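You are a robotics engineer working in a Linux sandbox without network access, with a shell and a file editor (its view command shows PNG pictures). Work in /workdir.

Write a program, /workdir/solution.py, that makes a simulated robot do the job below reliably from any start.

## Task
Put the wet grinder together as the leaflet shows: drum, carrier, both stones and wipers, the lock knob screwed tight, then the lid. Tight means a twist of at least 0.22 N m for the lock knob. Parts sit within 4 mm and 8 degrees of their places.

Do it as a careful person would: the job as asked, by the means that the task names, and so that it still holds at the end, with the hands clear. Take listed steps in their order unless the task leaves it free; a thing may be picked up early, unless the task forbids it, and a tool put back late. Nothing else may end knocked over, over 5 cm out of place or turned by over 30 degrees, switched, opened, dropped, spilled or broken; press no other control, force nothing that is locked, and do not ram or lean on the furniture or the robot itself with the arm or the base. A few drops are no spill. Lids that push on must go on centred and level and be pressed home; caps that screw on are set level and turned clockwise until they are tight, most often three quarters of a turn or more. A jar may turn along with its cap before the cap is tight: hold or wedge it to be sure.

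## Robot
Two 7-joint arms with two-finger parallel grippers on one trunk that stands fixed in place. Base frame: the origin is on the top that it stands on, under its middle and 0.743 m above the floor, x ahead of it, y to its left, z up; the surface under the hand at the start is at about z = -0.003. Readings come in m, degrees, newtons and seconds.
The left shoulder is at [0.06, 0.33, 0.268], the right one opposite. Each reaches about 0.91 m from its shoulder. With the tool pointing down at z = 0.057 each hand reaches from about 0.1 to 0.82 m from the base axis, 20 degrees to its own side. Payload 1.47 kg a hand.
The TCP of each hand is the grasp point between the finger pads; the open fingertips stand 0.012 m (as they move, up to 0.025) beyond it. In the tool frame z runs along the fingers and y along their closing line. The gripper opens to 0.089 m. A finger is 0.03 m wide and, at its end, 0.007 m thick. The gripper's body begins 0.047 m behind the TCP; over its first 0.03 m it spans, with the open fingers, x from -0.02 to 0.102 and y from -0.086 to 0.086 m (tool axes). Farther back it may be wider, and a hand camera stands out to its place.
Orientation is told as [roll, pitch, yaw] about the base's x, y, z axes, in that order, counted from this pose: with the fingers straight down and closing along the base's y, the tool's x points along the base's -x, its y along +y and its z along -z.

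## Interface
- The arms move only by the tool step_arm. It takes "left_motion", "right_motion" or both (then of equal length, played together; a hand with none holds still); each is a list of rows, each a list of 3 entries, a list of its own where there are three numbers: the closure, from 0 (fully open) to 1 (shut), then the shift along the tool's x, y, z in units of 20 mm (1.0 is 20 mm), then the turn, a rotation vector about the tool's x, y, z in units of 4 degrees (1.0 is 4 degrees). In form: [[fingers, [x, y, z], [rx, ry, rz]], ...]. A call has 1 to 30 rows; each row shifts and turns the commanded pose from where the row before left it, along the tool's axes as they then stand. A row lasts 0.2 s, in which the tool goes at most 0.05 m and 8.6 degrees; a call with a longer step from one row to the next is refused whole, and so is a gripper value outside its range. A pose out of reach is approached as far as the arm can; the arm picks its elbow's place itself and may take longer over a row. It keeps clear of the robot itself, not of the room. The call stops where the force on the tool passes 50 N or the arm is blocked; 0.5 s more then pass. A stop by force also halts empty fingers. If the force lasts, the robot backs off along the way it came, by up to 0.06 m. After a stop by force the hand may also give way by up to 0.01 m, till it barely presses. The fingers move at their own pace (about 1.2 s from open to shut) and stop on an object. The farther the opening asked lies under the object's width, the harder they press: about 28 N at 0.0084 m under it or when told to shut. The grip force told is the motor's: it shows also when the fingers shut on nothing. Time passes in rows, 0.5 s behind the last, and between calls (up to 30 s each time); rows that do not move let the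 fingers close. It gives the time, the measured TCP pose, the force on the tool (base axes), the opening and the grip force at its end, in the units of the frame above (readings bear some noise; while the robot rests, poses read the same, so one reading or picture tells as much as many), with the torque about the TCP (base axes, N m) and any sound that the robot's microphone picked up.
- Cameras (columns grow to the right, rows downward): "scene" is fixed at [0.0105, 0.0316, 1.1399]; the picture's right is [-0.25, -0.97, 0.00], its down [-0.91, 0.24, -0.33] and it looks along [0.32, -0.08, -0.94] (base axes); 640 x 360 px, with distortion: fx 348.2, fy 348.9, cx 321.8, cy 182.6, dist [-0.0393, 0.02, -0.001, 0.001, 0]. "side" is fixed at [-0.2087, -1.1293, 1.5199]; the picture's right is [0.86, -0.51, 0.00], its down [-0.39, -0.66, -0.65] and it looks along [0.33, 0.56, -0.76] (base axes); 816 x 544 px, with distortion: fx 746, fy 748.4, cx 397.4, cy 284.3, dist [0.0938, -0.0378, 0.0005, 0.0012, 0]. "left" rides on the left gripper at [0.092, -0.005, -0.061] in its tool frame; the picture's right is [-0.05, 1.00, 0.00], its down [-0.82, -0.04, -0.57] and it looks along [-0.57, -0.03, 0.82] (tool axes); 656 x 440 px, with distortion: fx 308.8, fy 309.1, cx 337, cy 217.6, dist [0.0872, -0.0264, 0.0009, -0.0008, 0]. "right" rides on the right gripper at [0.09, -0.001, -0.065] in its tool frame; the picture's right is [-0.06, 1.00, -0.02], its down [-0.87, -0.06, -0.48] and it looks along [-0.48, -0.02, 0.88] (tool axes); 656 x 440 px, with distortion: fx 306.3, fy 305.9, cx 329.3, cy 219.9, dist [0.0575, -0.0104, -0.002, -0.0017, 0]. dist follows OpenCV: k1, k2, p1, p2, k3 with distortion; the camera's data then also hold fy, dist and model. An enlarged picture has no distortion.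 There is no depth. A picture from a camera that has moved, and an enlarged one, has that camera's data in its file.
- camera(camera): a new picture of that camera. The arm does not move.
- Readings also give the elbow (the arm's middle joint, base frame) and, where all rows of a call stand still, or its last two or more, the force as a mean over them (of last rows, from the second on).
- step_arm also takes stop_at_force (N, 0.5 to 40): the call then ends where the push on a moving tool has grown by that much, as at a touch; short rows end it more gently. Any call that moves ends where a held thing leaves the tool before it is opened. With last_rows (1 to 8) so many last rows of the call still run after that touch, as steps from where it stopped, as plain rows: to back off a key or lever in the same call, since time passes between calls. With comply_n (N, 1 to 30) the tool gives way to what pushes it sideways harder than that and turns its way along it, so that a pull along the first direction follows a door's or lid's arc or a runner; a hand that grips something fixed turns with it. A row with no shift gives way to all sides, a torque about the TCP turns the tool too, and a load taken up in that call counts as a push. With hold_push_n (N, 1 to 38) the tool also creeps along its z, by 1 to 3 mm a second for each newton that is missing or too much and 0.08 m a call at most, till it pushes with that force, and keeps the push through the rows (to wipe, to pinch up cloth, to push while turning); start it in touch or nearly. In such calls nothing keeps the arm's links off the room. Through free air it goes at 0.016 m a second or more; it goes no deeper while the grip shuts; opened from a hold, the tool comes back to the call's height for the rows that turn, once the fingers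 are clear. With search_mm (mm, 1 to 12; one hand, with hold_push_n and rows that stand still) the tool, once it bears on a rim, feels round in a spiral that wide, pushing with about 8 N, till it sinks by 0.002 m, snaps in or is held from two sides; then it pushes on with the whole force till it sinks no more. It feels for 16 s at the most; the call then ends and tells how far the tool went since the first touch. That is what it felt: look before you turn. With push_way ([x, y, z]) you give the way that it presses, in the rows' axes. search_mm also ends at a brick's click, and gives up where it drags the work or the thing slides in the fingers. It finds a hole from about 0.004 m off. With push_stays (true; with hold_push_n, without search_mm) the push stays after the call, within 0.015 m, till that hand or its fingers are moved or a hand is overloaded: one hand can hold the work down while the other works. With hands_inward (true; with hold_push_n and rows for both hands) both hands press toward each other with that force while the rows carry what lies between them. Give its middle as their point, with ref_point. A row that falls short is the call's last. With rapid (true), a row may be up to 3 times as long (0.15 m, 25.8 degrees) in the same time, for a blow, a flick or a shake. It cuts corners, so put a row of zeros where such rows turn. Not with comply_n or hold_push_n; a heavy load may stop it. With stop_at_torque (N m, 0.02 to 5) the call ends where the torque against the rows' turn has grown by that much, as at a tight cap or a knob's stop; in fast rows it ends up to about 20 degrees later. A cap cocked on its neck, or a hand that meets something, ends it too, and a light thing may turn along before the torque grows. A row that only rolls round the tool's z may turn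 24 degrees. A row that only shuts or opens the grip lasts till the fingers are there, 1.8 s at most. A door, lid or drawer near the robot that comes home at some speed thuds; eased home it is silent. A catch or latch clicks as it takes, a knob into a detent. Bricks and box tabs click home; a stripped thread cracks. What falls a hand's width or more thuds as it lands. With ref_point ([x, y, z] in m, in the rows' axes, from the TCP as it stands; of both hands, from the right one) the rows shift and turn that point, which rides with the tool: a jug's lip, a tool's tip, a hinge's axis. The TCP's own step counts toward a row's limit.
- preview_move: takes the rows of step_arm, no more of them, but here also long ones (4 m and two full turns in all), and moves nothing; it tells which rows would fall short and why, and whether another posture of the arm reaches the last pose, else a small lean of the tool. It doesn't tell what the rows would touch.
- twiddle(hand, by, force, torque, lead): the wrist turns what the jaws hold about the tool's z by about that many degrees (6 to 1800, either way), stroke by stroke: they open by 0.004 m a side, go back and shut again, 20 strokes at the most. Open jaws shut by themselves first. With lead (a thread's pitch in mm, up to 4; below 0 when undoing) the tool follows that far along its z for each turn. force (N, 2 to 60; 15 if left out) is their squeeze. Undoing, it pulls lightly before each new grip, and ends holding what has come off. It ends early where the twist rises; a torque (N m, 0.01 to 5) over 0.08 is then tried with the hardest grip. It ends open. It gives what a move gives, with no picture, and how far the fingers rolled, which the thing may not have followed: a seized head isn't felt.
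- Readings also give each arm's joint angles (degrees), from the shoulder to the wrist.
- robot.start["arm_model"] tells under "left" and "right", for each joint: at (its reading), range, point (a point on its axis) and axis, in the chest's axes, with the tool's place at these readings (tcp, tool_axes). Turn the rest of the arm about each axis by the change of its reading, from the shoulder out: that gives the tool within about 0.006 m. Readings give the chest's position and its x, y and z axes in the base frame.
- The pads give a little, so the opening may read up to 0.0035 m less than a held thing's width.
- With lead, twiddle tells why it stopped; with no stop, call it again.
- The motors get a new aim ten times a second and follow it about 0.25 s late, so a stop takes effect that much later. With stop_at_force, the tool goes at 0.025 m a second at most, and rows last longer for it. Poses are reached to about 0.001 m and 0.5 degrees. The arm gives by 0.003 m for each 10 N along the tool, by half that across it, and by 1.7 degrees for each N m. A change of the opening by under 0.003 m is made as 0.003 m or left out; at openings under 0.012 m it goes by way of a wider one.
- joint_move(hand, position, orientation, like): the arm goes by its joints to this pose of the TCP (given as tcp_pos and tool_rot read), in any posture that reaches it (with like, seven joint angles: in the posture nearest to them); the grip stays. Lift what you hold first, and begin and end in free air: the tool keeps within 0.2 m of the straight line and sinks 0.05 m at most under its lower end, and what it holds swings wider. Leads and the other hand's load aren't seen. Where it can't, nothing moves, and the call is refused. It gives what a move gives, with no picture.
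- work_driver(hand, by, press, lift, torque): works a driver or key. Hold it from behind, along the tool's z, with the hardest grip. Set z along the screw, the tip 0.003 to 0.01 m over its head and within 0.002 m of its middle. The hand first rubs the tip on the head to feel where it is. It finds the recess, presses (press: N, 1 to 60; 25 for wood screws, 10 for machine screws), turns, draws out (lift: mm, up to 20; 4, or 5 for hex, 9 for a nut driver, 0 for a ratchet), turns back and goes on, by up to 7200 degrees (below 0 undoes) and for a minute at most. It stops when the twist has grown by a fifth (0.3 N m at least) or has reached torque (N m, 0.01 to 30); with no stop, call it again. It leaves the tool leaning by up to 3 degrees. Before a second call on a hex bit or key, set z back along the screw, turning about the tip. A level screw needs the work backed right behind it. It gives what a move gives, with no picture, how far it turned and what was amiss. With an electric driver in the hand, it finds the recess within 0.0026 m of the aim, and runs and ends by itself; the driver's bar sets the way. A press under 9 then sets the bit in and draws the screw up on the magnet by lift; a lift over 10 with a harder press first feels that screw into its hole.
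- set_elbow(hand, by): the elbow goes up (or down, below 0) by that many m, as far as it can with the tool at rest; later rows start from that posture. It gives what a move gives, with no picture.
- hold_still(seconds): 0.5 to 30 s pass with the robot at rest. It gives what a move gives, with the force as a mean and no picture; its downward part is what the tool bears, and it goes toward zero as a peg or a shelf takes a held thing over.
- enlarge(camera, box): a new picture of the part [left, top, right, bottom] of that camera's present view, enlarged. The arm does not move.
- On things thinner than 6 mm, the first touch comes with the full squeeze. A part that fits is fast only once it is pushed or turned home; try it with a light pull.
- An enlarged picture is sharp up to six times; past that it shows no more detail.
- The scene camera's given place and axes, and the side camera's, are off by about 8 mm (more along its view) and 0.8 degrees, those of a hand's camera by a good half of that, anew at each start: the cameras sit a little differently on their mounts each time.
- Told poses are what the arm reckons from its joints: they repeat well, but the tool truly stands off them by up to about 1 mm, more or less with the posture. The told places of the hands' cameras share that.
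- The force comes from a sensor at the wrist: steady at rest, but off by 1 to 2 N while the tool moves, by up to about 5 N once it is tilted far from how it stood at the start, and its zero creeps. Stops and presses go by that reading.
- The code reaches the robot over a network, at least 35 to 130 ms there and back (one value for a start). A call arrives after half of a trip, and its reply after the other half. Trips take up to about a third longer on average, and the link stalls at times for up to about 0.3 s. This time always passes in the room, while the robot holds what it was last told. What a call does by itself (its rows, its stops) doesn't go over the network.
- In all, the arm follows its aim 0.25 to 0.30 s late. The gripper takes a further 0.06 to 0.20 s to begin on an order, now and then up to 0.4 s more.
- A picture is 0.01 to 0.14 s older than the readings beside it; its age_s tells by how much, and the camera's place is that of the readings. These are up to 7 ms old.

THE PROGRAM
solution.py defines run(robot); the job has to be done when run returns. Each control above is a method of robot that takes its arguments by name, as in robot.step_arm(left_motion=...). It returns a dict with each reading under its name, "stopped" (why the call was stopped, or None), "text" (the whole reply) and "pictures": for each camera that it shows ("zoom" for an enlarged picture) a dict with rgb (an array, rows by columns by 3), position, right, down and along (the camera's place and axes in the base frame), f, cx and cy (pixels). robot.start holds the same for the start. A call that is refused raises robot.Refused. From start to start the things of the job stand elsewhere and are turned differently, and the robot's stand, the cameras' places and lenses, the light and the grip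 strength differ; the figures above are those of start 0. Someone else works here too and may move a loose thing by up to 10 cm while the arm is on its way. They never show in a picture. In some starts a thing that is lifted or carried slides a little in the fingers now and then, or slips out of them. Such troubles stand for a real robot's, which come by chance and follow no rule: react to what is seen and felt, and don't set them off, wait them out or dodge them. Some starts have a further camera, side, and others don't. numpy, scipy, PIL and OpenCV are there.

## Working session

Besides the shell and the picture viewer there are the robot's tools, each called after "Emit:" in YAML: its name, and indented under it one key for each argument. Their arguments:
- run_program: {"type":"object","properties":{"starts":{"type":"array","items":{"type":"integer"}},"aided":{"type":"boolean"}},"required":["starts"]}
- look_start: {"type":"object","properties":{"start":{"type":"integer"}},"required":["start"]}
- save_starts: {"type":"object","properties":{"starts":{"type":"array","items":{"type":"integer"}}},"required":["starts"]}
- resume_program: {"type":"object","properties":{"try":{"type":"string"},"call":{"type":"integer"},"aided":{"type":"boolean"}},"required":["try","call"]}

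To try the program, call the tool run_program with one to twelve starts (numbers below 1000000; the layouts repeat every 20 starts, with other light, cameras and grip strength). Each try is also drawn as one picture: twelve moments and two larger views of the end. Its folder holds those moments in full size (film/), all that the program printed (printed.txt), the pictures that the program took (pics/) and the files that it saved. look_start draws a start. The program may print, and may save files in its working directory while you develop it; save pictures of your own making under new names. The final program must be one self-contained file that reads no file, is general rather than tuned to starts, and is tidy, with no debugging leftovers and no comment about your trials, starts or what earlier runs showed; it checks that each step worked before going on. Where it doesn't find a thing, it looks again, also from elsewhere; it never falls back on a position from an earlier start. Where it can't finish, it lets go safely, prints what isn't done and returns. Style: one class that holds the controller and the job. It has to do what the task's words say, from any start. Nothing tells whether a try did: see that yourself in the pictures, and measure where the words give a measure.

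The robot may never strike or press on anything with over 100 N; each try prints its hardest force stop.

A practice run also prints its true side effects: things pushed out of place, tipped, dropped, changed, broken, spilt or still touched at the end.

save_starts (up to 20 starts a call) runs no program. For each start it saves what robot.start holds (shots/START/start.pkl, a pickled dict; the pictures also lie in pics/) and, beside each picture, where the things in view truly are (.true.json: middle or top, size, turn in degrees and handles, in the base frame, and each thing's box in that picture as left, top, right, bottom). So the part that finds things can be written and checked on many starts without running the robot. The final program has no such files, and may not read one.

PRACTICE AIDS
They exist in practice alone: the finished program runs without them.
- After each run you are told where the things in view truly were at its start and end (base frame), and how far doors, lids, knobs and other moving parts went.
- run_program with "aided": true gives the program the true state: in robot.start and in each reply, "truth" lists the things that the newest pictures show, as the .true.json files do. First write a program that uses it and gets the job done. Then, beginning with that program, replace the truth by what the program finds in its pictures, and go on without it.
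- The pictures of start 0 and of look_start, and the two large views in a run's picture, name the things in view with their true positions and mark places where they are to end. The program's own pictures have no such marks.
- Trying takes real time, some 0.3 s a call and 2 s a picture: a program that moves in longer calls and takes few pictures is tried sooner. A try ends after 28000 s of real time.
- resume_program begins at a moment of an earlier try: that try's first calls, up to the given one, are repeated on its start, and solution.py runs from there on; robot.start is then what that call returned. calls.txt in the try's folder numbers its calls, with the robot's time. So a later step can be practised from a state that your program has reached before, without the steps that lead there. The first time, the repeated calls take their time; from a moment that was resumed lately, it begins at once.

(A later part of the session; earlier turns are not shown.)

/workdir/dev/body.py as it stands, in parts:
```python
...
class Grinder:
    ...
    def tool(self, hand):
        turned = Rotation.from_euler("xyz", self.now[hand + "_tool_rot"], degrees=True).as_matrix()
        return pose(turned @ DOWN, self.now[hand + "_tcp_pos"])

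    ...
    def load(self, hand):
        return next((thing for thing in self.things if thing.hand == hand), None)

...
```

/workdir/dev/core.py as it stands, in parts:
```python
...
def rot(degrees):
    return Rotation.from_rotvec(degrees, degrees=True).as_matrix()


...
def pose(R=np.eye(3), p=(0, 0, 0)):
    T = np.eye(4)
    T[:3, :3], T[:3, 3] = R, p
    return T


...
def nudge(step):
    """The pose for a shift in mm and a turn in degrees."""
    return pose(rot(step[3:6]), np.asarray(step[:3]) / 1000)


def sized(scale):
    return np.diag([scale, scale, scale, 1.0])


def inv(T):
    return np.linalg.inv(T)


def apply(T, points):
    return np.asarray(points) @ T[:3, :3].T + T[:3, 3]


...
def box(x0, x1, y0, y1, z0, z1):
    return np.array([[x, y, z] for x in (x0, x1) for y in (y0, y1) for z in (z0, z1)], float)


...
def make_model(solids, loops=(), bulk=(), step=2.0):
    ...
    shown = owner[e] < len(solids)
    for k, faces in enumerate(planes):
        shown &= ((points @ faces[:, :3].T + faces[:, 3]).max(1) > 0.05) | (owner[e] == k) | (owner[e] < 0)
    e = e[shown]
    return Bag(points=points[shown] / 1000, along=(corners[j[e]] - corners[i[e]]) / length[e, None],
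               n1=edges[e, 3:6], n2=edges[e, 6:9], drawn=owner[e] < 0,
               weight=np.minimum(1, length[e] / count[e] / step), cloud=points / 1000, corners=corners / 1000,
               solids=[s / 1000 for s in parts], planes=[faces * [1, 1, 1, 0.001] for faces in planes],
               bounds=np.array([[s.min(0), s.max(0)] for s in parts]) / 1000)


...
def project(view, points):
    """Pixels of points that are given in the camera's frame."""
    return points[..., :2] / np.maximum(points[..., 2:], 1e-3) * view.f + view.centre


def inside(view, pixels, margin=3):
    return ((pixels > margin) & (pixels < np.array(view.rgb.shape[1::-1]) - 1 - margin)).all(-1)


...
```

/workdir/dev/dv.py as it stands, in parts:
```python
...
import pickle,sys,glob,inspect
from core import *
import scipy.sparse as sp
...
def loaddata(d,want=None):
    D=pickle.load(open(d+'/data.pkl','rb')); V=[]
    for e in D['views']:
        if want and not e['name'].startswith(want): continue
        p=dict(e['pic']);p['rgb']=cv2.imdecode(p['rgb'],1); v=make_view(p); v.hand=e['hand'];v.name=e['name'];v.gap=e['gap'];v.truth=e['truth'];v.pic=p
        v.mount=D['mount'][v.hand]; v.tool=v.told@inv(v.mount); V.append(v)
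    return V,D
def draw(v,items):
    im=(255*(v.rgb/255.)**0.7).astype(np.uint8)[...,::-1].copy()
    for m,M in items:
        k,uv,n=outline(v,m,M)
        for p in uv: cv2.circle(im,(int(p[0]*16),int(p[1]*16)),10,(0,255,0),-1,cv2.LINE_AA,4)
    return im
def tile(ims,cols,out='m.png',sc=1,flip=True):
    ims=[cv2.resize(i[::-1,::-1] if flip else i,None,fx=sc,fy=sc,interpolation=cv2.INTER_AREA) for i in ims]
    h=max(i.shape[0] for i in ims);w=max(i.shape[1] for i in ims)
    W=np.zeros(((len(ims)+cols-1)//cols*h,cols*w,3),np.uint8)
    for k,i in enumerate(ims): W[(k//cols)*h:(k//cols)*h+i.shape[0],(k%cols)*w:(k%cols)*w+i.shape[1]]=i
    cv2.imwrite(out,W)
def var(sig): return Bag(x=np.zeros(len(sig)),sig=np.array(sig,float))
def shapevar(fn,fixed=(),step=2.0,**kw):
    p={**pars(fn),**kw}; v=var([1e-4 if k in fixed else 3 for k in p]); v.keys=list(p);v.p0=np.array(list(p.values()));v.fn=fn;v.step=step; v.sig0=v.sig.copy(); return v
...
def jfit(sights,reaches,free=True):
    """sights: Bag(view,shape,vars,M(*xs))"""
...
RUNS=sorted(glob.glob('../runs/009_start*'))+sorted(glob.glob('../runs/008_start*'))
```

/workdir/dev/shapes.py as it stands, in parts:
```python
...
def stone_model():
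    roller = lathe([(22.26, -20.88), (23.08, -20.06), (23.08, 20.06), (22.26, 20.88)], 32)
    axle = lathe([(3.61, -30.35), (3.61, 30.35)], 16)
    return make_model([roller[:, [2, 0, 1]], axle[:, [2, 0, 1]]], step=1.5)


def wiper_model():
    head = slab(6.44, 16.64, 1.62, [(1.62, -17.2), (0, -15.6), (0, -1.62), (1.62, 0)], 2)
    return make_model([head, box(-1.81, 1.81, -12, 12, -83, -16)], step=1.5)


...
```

```bash
cd /workdir; for n in 3 4 5 8 9; do echo == $n; grep -v '^ ' runs/011_start$n/log.txt | tail -9 | cut -c1-200; done; for n in 1 2 7; do echo == $n; grep -E 'TRUTH|SOUND|lowered|real|twist|pressed' runs/011_start$n/log.txt | cut -c1-200 | sed 's/stopped in row.*as much a[a-z ]*/STOP/'; done
```

```text
== 3
[176] grip 14.0 13.8745 27.9 [0.2, -0.2, 0.1]
[177] lifted 14.0 [0.0, -0.1, -0.3]
[178] SOUND thud
[178] TRUTH differs wiper 35.804 [0.354, 0.36, 0.019] 1.0 84
[178] EXC 
RuntimeError: the left hand did not arrive: stopped in row 13 (left hand): the held thing left the tool; the commanded pose is now the measured one

[179] TRUTH differs wiper 53.1172 [0.335, 0.357, 0.016] -11.0 87
[179] real 316.5186 cpu 11.3342
== 4
[50] plan drum left 0.139 0 0.0074 [ 0.49 -7.2   0.08 76.2   0.    0.  ] [  0.36 -40.42   0.16 167.77   0.     0.  ]
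[53] pick drum share 0.8858 [-0.3   0.44  1.01  0.02  0.12 -0.33]
[61] grip 23.7 24.6001 20.7 [0.7, -0.5, 0.5]
[62] lifted 0.0 [-0.1, -0.1, 0.0]
[63] TRUTH differs drum 273.91 [0.548, 0.269, 0.05] -89.0 0
[63] EXC Traceback (most recent call last):
RuntimeError: the drum slipped out

[64] real 94.5037 cpu 3.018
== 5
[46] calibrated [-2.89 -0.8  -3.35  0.28 -0.24 -0.7  -0.55  4.08  0.25  0.35  0.16 -0.02  0.09 -0.17  1.21 -0.16 -0.05] 1.0347 [388.49  22.95  -3.74] [0.95 0.95 0.93 0.97 0.93 0.93 0.89 0.93 0.94 0.96
[49] plan drum left 0.0486 0 0.0078 [  0.33   5.22   0.08 173.78   0.     0.  ] [  0.45 -43.06   0.15 187.9    0.     0.  ]
[50] TRUTH differs drum 53.2541 [0.357, 0.316, 0.05] -61.0 0
[52] pick drum share 0.187 [-0.19 -0.85 -0.32  0.02 -0.    0.67]
[58] EXC Traceback (most recent call last):
RuntimeError: the fingers met something on the way to the drum

[59] real 85.069 cpu 2.9333
== 8
[40] plan drum right 0.924 0 0.0072 [ 0.58 42.17  0.08 33.83  0.    0.  ] [  0.39  13.79   0.16 184.57   0.     0.  ]
[43] pick drum share 0.8903 [-0.64 -0.17  0.45  0.09  0.01 -0.52]
[51] grip 23.6 24.2183 28.2 [-1.8, 0.1, 0.7]
[52] lifted 22.4 [0.0, -0.1, -11.1]
[53] SOUND thud
[53] EXC          ~~~~~^^
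RuntimeError: the right hand did not arrive: stopped in row 6 (right hand): the held thing left the tool; the commanded pose is now the measured one

[54] real 85.4909 cpu 2.4556
== 9
[77] plan carrier left 0.3651 0 0.0071 [  0.53 -72.02   0.09  58.02   0.     0.  ] [  0.35 -45.84   0.19 200.43   0.     0.  ]
[81] pick carrier share 0.9536 [ 0.28 -0.29  0.07 -0.03 -0.08 -0.25]
[87] TRUTH differs carrier 59.9043 [0.163, -0.177, 0.037] -104.0 0
[88] TRUTH differs carrier 56.4651 [0.167, -0.163, 0.037] -104.0 0
[89] grip 0.0 27.0669 22.8 [0.6, -0.6, 2.4]
[89] EXC Traceback (most recent call last):
RuntimeError: the carrier is not in the fingers

[90] real 148.7837 cpu 3.44
== 1
[70] lowered drum 0 STOP[ 0.25 -0.24  1.48] [0.7, 0.2, -10.1] [-0.01, -0.15, 0.01]
[98] lowered carrier 0 STOP[-0.61  0.29 -0.29] [-0.2, -1.6, -0.4] [0.04, 0.01, 0.0]
[128] lowered stone 0.013 None [-0.3   0.73 13.04] [0.3, 0.0, -3.1] [0.0, 0.04, 0.0]
[155] lowered stone 0 STOP[0.72 0.24 1.01] [-0.2, -0.8, -1.8] [0.08, -0.03, 0.0]
[186] lowered wiper 0 None [ 0.19  1.34 -3.46] [-0.6, 0.2, -0.2] [-0.07, 0.03, -0.01]
[212] lowered wiper 0 STOP[-0.16 -0.04 60.06] [-2.1, 0.4, 1.0] [-0.05, 0.3, -0.01]
[239] lowered knob 0 STOP[ 0.47 -0.5   8.79] [0.4, -0.5, -0.1] [0.06, 0.01, 0.01]
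[242] 311.0 4 the twist at the wrist rose to the torque asked for [1.18 0.96 0.8 ]
[269] lowered lid 0 STOP[-0.42 -0.31  2.12] [-0.2, 0.3, -0.4] [-0.04, -0.07, 0.01]
[270] pressed [-0.37 -0.22  2.12]
[277] real 764.7303 cpu 10.0174
== 2
[70] lowered drum 0 STOP[-0.47  0.57  2.71] [0.5, 0.6, -8.1] [-0.02, 0.11, 0.0]
[98] lowered carrier 0 STOP[-0.93 -0.12 -0.49] [0.8, 1.2, 0.9] [-0.07, 0.03, 0.01]
[128] lowered stone 0.014 None [ 1.23 -0.79 12.63] [0.0, 0.3, -1.7] [-0.04, 0.0, 0.0]
[155] lowered stone 0.002 None [-1.84 -0.28  0.46] [0.2, 0.9, -0.7] [-0.1, -0.02, 0.02]
[185] lowered wiper 0 None [-0.61 -0.76 -3.47] [-2.9, -0.6, 1.3] [-0.08, 0.06, 0.0]
[211] lowered wiper 0 STOP[ 0.1   0.05 55.08] [-0.2, 0.1, 0.6] [-0.02, -0.04, 0.0]
[238] lowered knob 0 STOP[-0.24  0.19  6.76] [-0.3, 0.1, 0.9] [-0.02, 0.0, -0.02]
[240] 812.0 7 the twist at the wrist rose to the torque asked for [ 0.19  0.13 -2.14]
[267] lowered lid 0 STOP[0.26 0.99 1.65] [-0.2, 0.0, 1.4] [-0.13, -0.05, -0.05]
[268] pressed [0.85 1.32 1.65]
[274] real 723.1169 cpu 9.9118
== 7
[63] lowered drum 0 STOP[ 0.81 -0.87  1.06] [-0.1, -0.6, -11.9] [0.07, -0.04, 0.01]
[90] lowered carrier 0 STOP[-0.41  0.65  0.35] [-0.2, -0.6, 0.7] [0.06, -0.01, 0.0]
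[119] lowered stone 0.008 None [0.95 0.07 7.79] [0.0, -0.1, -2.3] [0.01, -0.01, 0.01]
[146] lowered stone 0.009 None [1.15 0.14 8.1 ] [0.4, -0.4, -2.3] [0.07, 0.04, 0.0]
[174] lowered wiper 0 STOP[ 0.37  0.25 62.6 ] [-2.2, -0.3, 1.4] [0.06, 0.21, 0.01]
[203] lowered wiper 0 None [-0.94  1.19 -3.78] [-2.9, -0.8, 1.4] [0.06, 0.11, 0.0]
[231] lowered knob 0 STOP[-0.44 -0.37 10.51] [0.8, -0.4, 0.9] [0.1, 0.08, 0.0]
[234] 643.0 6 the twist at the wrist rose to the torque asked for [-0.71 -1.17  1.83]
[260] lowered lid 0 STOP[-0.61  0.82  2.38] [0.0, -0.9, 0.8] [0.14, 0.07, -0.01]
[261] pressed [-0.59  0.64  2.38]
[267] real 797.7922 cpu 10.4451
```

```bash
cd /workdir
cd dev; cat > c1.py <<'EOF'
from dv import *
cal=pickle.load(open('cal.pkl','rb')); ims=[]
for d in RUNS:
    V,D=loaddata(d,'over'); he,TB,s=cal[d]; out=[]
    for v in V:
        p=v.pic; v.rgb=cv2.undistort(v.rgb,np.array([[p['f'],0,p['cx']],[0,p['fy'],p['cy']],[0,0,1]]),np.array(p['dist']),None,np.array([[p['f'],0,p['cx']],[0,p['f'],p['cy']],[0,0,1]]))
    def col(v,P):
        uv=project(v,apply(inv(v.told@nudge(he[v.hand])),P)); x,y=np.round(uv).astype(int)
        if not inside(v,uv): return np.full(3,np.nan)
        c=np.log(np.median(v.rgb[y-1:y+2,x-1:x+2].reshape(-1,3),0)+4.); return np.array([c[0]-c[1],c[1]-c[2],c[1]])
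    T=D['truth']; top=lambda n,k=0,o=(0,0,0):np.r_[T[n][k]['centre'][:2],T[n][k]['foot_top_z'][1]]+rot([0,0,T[n][k]['yaw']])@o
    med=lambda v:(lambda c:np.array([c[0]-c[1],c[1]-c[2],c[1]]))(np.log(np.median(v.rgb[100:340,200:450].reshape(-1,3),0)+4.))
    f=lambda a:'%5.2f %5.2f %3.1f'%tuple(a)
    print(d[-2:],'wip',f(col(V[0],top('batter wiper'))),'hold',f(col(V[0],top('roller stone',0,(0,0,-.046))*.5+top('roller stone',1,(0,0,-.046))*.5)),'tabL',f(med(V[0])),'| knob',f(col(V[2],top('lock knob'))),'car',f(col(V[2],top('roller carrier',0,(0,.016,0)))),'lid',f(col(V[2],top('grinder lid',0,(.05,0,-.03)))),'tabR',f(med(V[2])))
    ims+=[V[0].rgb[...,::-1],V[2].rgb[...,::-1]]
tile(ims,6,sc=.5)
EOF
python c1.py
```

```text
40 wip  0.45  0.83 5.0 hold  0.16  0.16 4.3 tabL  0.15  0.37 4.9 | knob  1.10 -0.14 3.5 car -0.06  0.04 4.0 lid  0.23  0.25 4.2 tabR  0.17  0.45 4.8
41 wip  0.72  0.96 4.7 hold  0.35  0.15 4.3 tabL  0.29  0.35 4.8 | knob  0.91 -0.19 3.8 car  0.02 -0.09 4.0 lid  0.26  0.15 4.2 tabR  0.22  0.39 4.8
43 wip  0.52  2.27 4.8 hold  0.28  0.47 4.1 tabL  0.10  0.54 4.7 | knob  0.79 -0.22 3.9 car -0.06 -0.11 4.2 lid  0.18  0.12 4.4 tabR  0.11  0.34 4.8
44 wip  0.52  1.10 4.9 hold  0.29  0.27 4.3 tabL  0.16  0.52 4.8 | knob  0.86 -0.07 4.0 car -0.03  0.04 4.4 lid  0.22  0.25 4.5 tabR  0.16  0.61 4.8
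45 wip  0.61  0.79 4.9 hold  0.26  0.22 4.3 tabL  0.20  0.66 4.8 | knob  1.01 -0.14 3.7 car -0.03 -0.03 4.1 lid  0.24  0.25 4.3 tabR  0.13  0.69 4.8
46 wip  0.59  0.50 4.8 hold  0.28  0.10 4.4 tabL  0.31  0.12 4.9 | knob  0.70 -0.18 3.9 car  0.00 -0.06 4.1 lid  0.30  0.18 4.1 tabR  0.31  0.17 4.7
49 wip  0.46  0.86 5.1 hold  0.34  0.42 4.3 tabL  0.32  0.28 4.8 | knob  1.05 -0.14 4.0 car  0.01 -0.09 4.4 lid  0.31  0.22 4.4 tabR  0.33  0.23 4.8
51 wip  0.46  1.07 5.1 hold  0.20  0.20 4.3 tabL  0.11  0.29 5.2 | knob  0.70 -0.19 4.2 car -0.09 -0.04 4.4 lid  0.14  0.16 4.7 tabR  0.10  0.28 5.1
52 wip  0.52  0.86 4.9 hold  0.41  0.41 4.2 tabL  0.29  0.18 4.5 | knob  1.09  0.09 3.8 car -0.02  0.11 4.2 lid  0.22  0.32 4.3 tabR  0.21  0.32 4.6
59 wip   nan   nan nan hold   nan   nan nan tabL  0.26  0.19 4.7 | knob  0.74  0.02 4.0 car -0.05  0.06 4.2 lid  0.19  0.34 4.4 tabR  0.25  0.25 4.6
27 wip  0.51  0.66 5.0 hold   nan   nan nan tabL  0.13  0.35 4.8 | knob  0.89 -0.34 3.7 car -0.04 -0.10 3.9 lid  0.18  0.12 4.1 tabR  0.10  0.26 4.6
32 wip  0.47  1.12 5.1 hold  0.38  0.36 4.5 tabL  0.30  0.37 4.9 | knob  1.05 -0.17 3.6 car  0.02 -0.05 4.0 lid  0.25  0.13 4.5 tabR  0.31  0.28 4.8
```

View /workdir/dev/m.png

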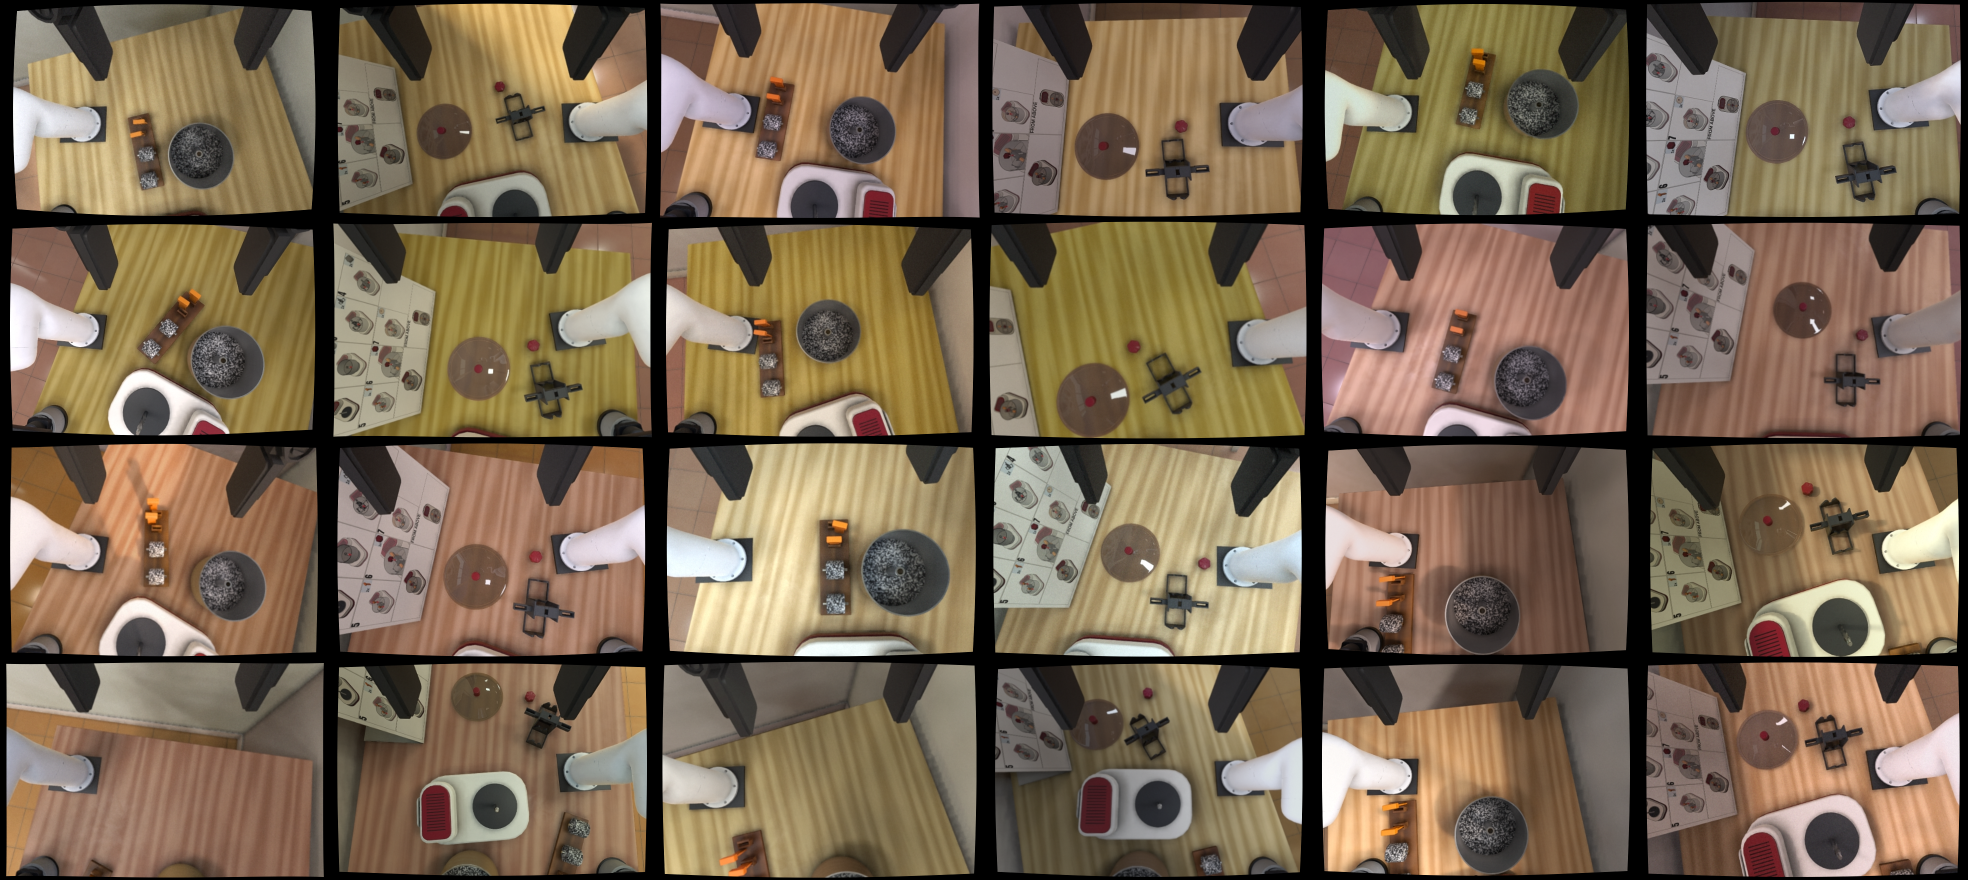

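```bash
cd /workdir/dev; df -h /workdir | tail -1; python - <<'EOF'
s=open('core.py').read()
s=s.replace("bounds=np.array([[s.min(0), s.max(0)] for s in parts]) / 1000)","bounds=np.array([[s.min(0), s.max(0)] for s in parts]) / 1000, ij=(i[e], j[e], t[shown]))")
open('core_ij.py','w').write(s)
EOF
sed 's/from core import/from core_ij import/' dv.py > dv_ij.py; cat > j4.py <<'EOF'
from dv_ij import *
exec(open('shapes.py').read())
cal=pickle.load(open('cal.pkl','rb'))
def holder(a=125,b=39,h=11,p1=-62,p2=-100,pw=7,pl=17,ph=37): return [box(-a,a,-b,b,0,h),box(p1-pw,p1+pw,-pl,pl,h,ph),box(p2-pw,p2+pw,-pl,pl,h,ph)],[]
sv=shapevar(holder,step=2);S=[];st,wi=stone_model(),wiper_model()
for d in RUNS[:8]:
    V,D=loaddata(d,('roller stone','batter')); he,TB,s=cal[d]; t=D['truth']['roller holder'][0]; T0=pose(rot([0,0,t['yaw']]),[*t['centre'][:2],TB[2,3]]); o=var([1,1,.1,1e-3,1e-3,.5])
    print([apply(inv(T0),u['centre'])[:2]/s*1000 for u in D['truth']['roller stone']+D['truth']['batter wiper']],np.array(t['size'])/s*1000)
    for v in V:
        S.append(Bag(view=v,shape=sv,vars=[o,var([.25]*3+[.03]*3)],M=lambda o,dv,v=v,T0=T0,s=s,h=he[v.hand]:inv(v.tool@nudge(dv)@v.mount@nudge(h))@T0@nudge(o)@sized(s)))
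        E=v.told@nudge(he[v.hand])
        v.screens=[(st,inv(pose(rot([0,0,u['yaw']]),u['centre'])@sized(s))@E) for u in D['truth']['roller stone']]+[(wi,inv(pose(rot([0,0,u['yaw']]),[*u['centre'][:2],u['foot_top_z'][1]])@sized(s))@E) for u in D['truth']['batter wiper']]
jfit(S,[6,6,4,4,3,3,2,2,1.5,1,1])
tile([draw(S[i].view,[(sv.m,S[i].now)]) for i in (3,4,21)],3,sc=.8)
EOF
python j4.py | sed 's/array//g'
```

```text
/dev/vda        252G  2.4G   79G   3% /
[([11.11,  8.9 ]), ([93.11, -0.34]), ([-90.76,  16.22]), ([-55.2 ,   0.47])] [250.41  78.13  37.06]
[([10.99, -0.53]), ([93.25,  0.51]), ([-103.29,   -0.86]), ([-54.86,  -0.09])] [249.47  77.67  37.47]
[([11.28,  0.3 ]), ([92.55,  0.04]), ([-85.7 , -10.99]), ([-54.91,   0.66])] [249.4   77.88  37.09]
[([11.71,  0.52]), ([92.98,  0.38]), ([-103.73,    0.87]), ([-67.8 , -11.27])] [249.83  78.18  36.85]
[([10.79, -0.32]), ([93.22,  6.83]), ([-103.55,    0.3 ]), ([-72.33,  -1.4 ])] [249.99  78.18  36.68]
[([11.82,  0.88]), ([92.53,  0.71]), ([-103.68,    0.51]), ([-54.83,   0.28])] [249.91  77.73  37.39]
[([11.65,  0.56]), ([92.82,  0.94]), ([-117.04,  -10.88]), ([-74.72, -15.33])] [250.03  78.02  37.24]
[([11.13, -0.73]), ([92.61, -0.24]), ([-89.13,  13.26]), ([-55.56,  -0.04])] [249.99  77.78  37.04]
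holder a=124.77, b=38.66, h=9.36, p1=-57.89, p2=-101.39, pw=6.47, pl=15.34, ph=36.37
```

```bash
cd /workdir && ls dev runs && wc -l dev/*.py
```

```text
dev:
body.py
c1.py
cal.pkl
car.pkl
collect_tail.py
core.py
core_ij.py
dv.py
dv_ij.py
g_car.py
g_fing.py
g_grip.py
g_left.py
g_left2.py
he_left.pkl
j1.py
j2.py
j3.py
j4.py
lay.py
left.pkl
lib0.py
m.png
m2.png
m3.png
mont.py
probe.py
scenes0.png
scenes1.png
shape.py
shapes.py
showdata.py
t1.py
tab.py
tail0.py
vis.py

runs:
002_start0
003_start0
004_start0
005_start0
006_start0
007_start27
007_start32
008_start27
008_start32
009_start40
009_start41
009_start43
009_start44
009_start45
009_start46
009_start49
009_start51
009_start52
009_start59
010_start0
011_start1
011_start2
011_start3
011_start4
011_start5
011_start7
011_start8
011_start9
   487 dev/body.py
    16 dev/c1.py
    91 dev/collect_tail.py
   254 dev/core.py
   254 dev/core_ij.py
    69 dev/dv.py
    69 dev/dv_ij.py
    23 dev/g_car.py
    35 dev/g_fing.py
    14 dev/g_grip.py
    50 dev/g_left.py
    28 dev/g_left2.py
    31 dev/j1.py
    42 dev/j2.py
    24 dev/j3.py
    14 dev/j4.py
    15 dev/lay.py
    39 dev/lib0.py
    17 dev/mont.py
    26 dev/probe.py
    78 dev/shape.py
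    90 dev/shapes.py
    11 dev/showdata.py
    12 dev/t1.py
    21 dev/tab.py
    58 dev/tail0.py
   113 dev/vis.py
  1981 total
```

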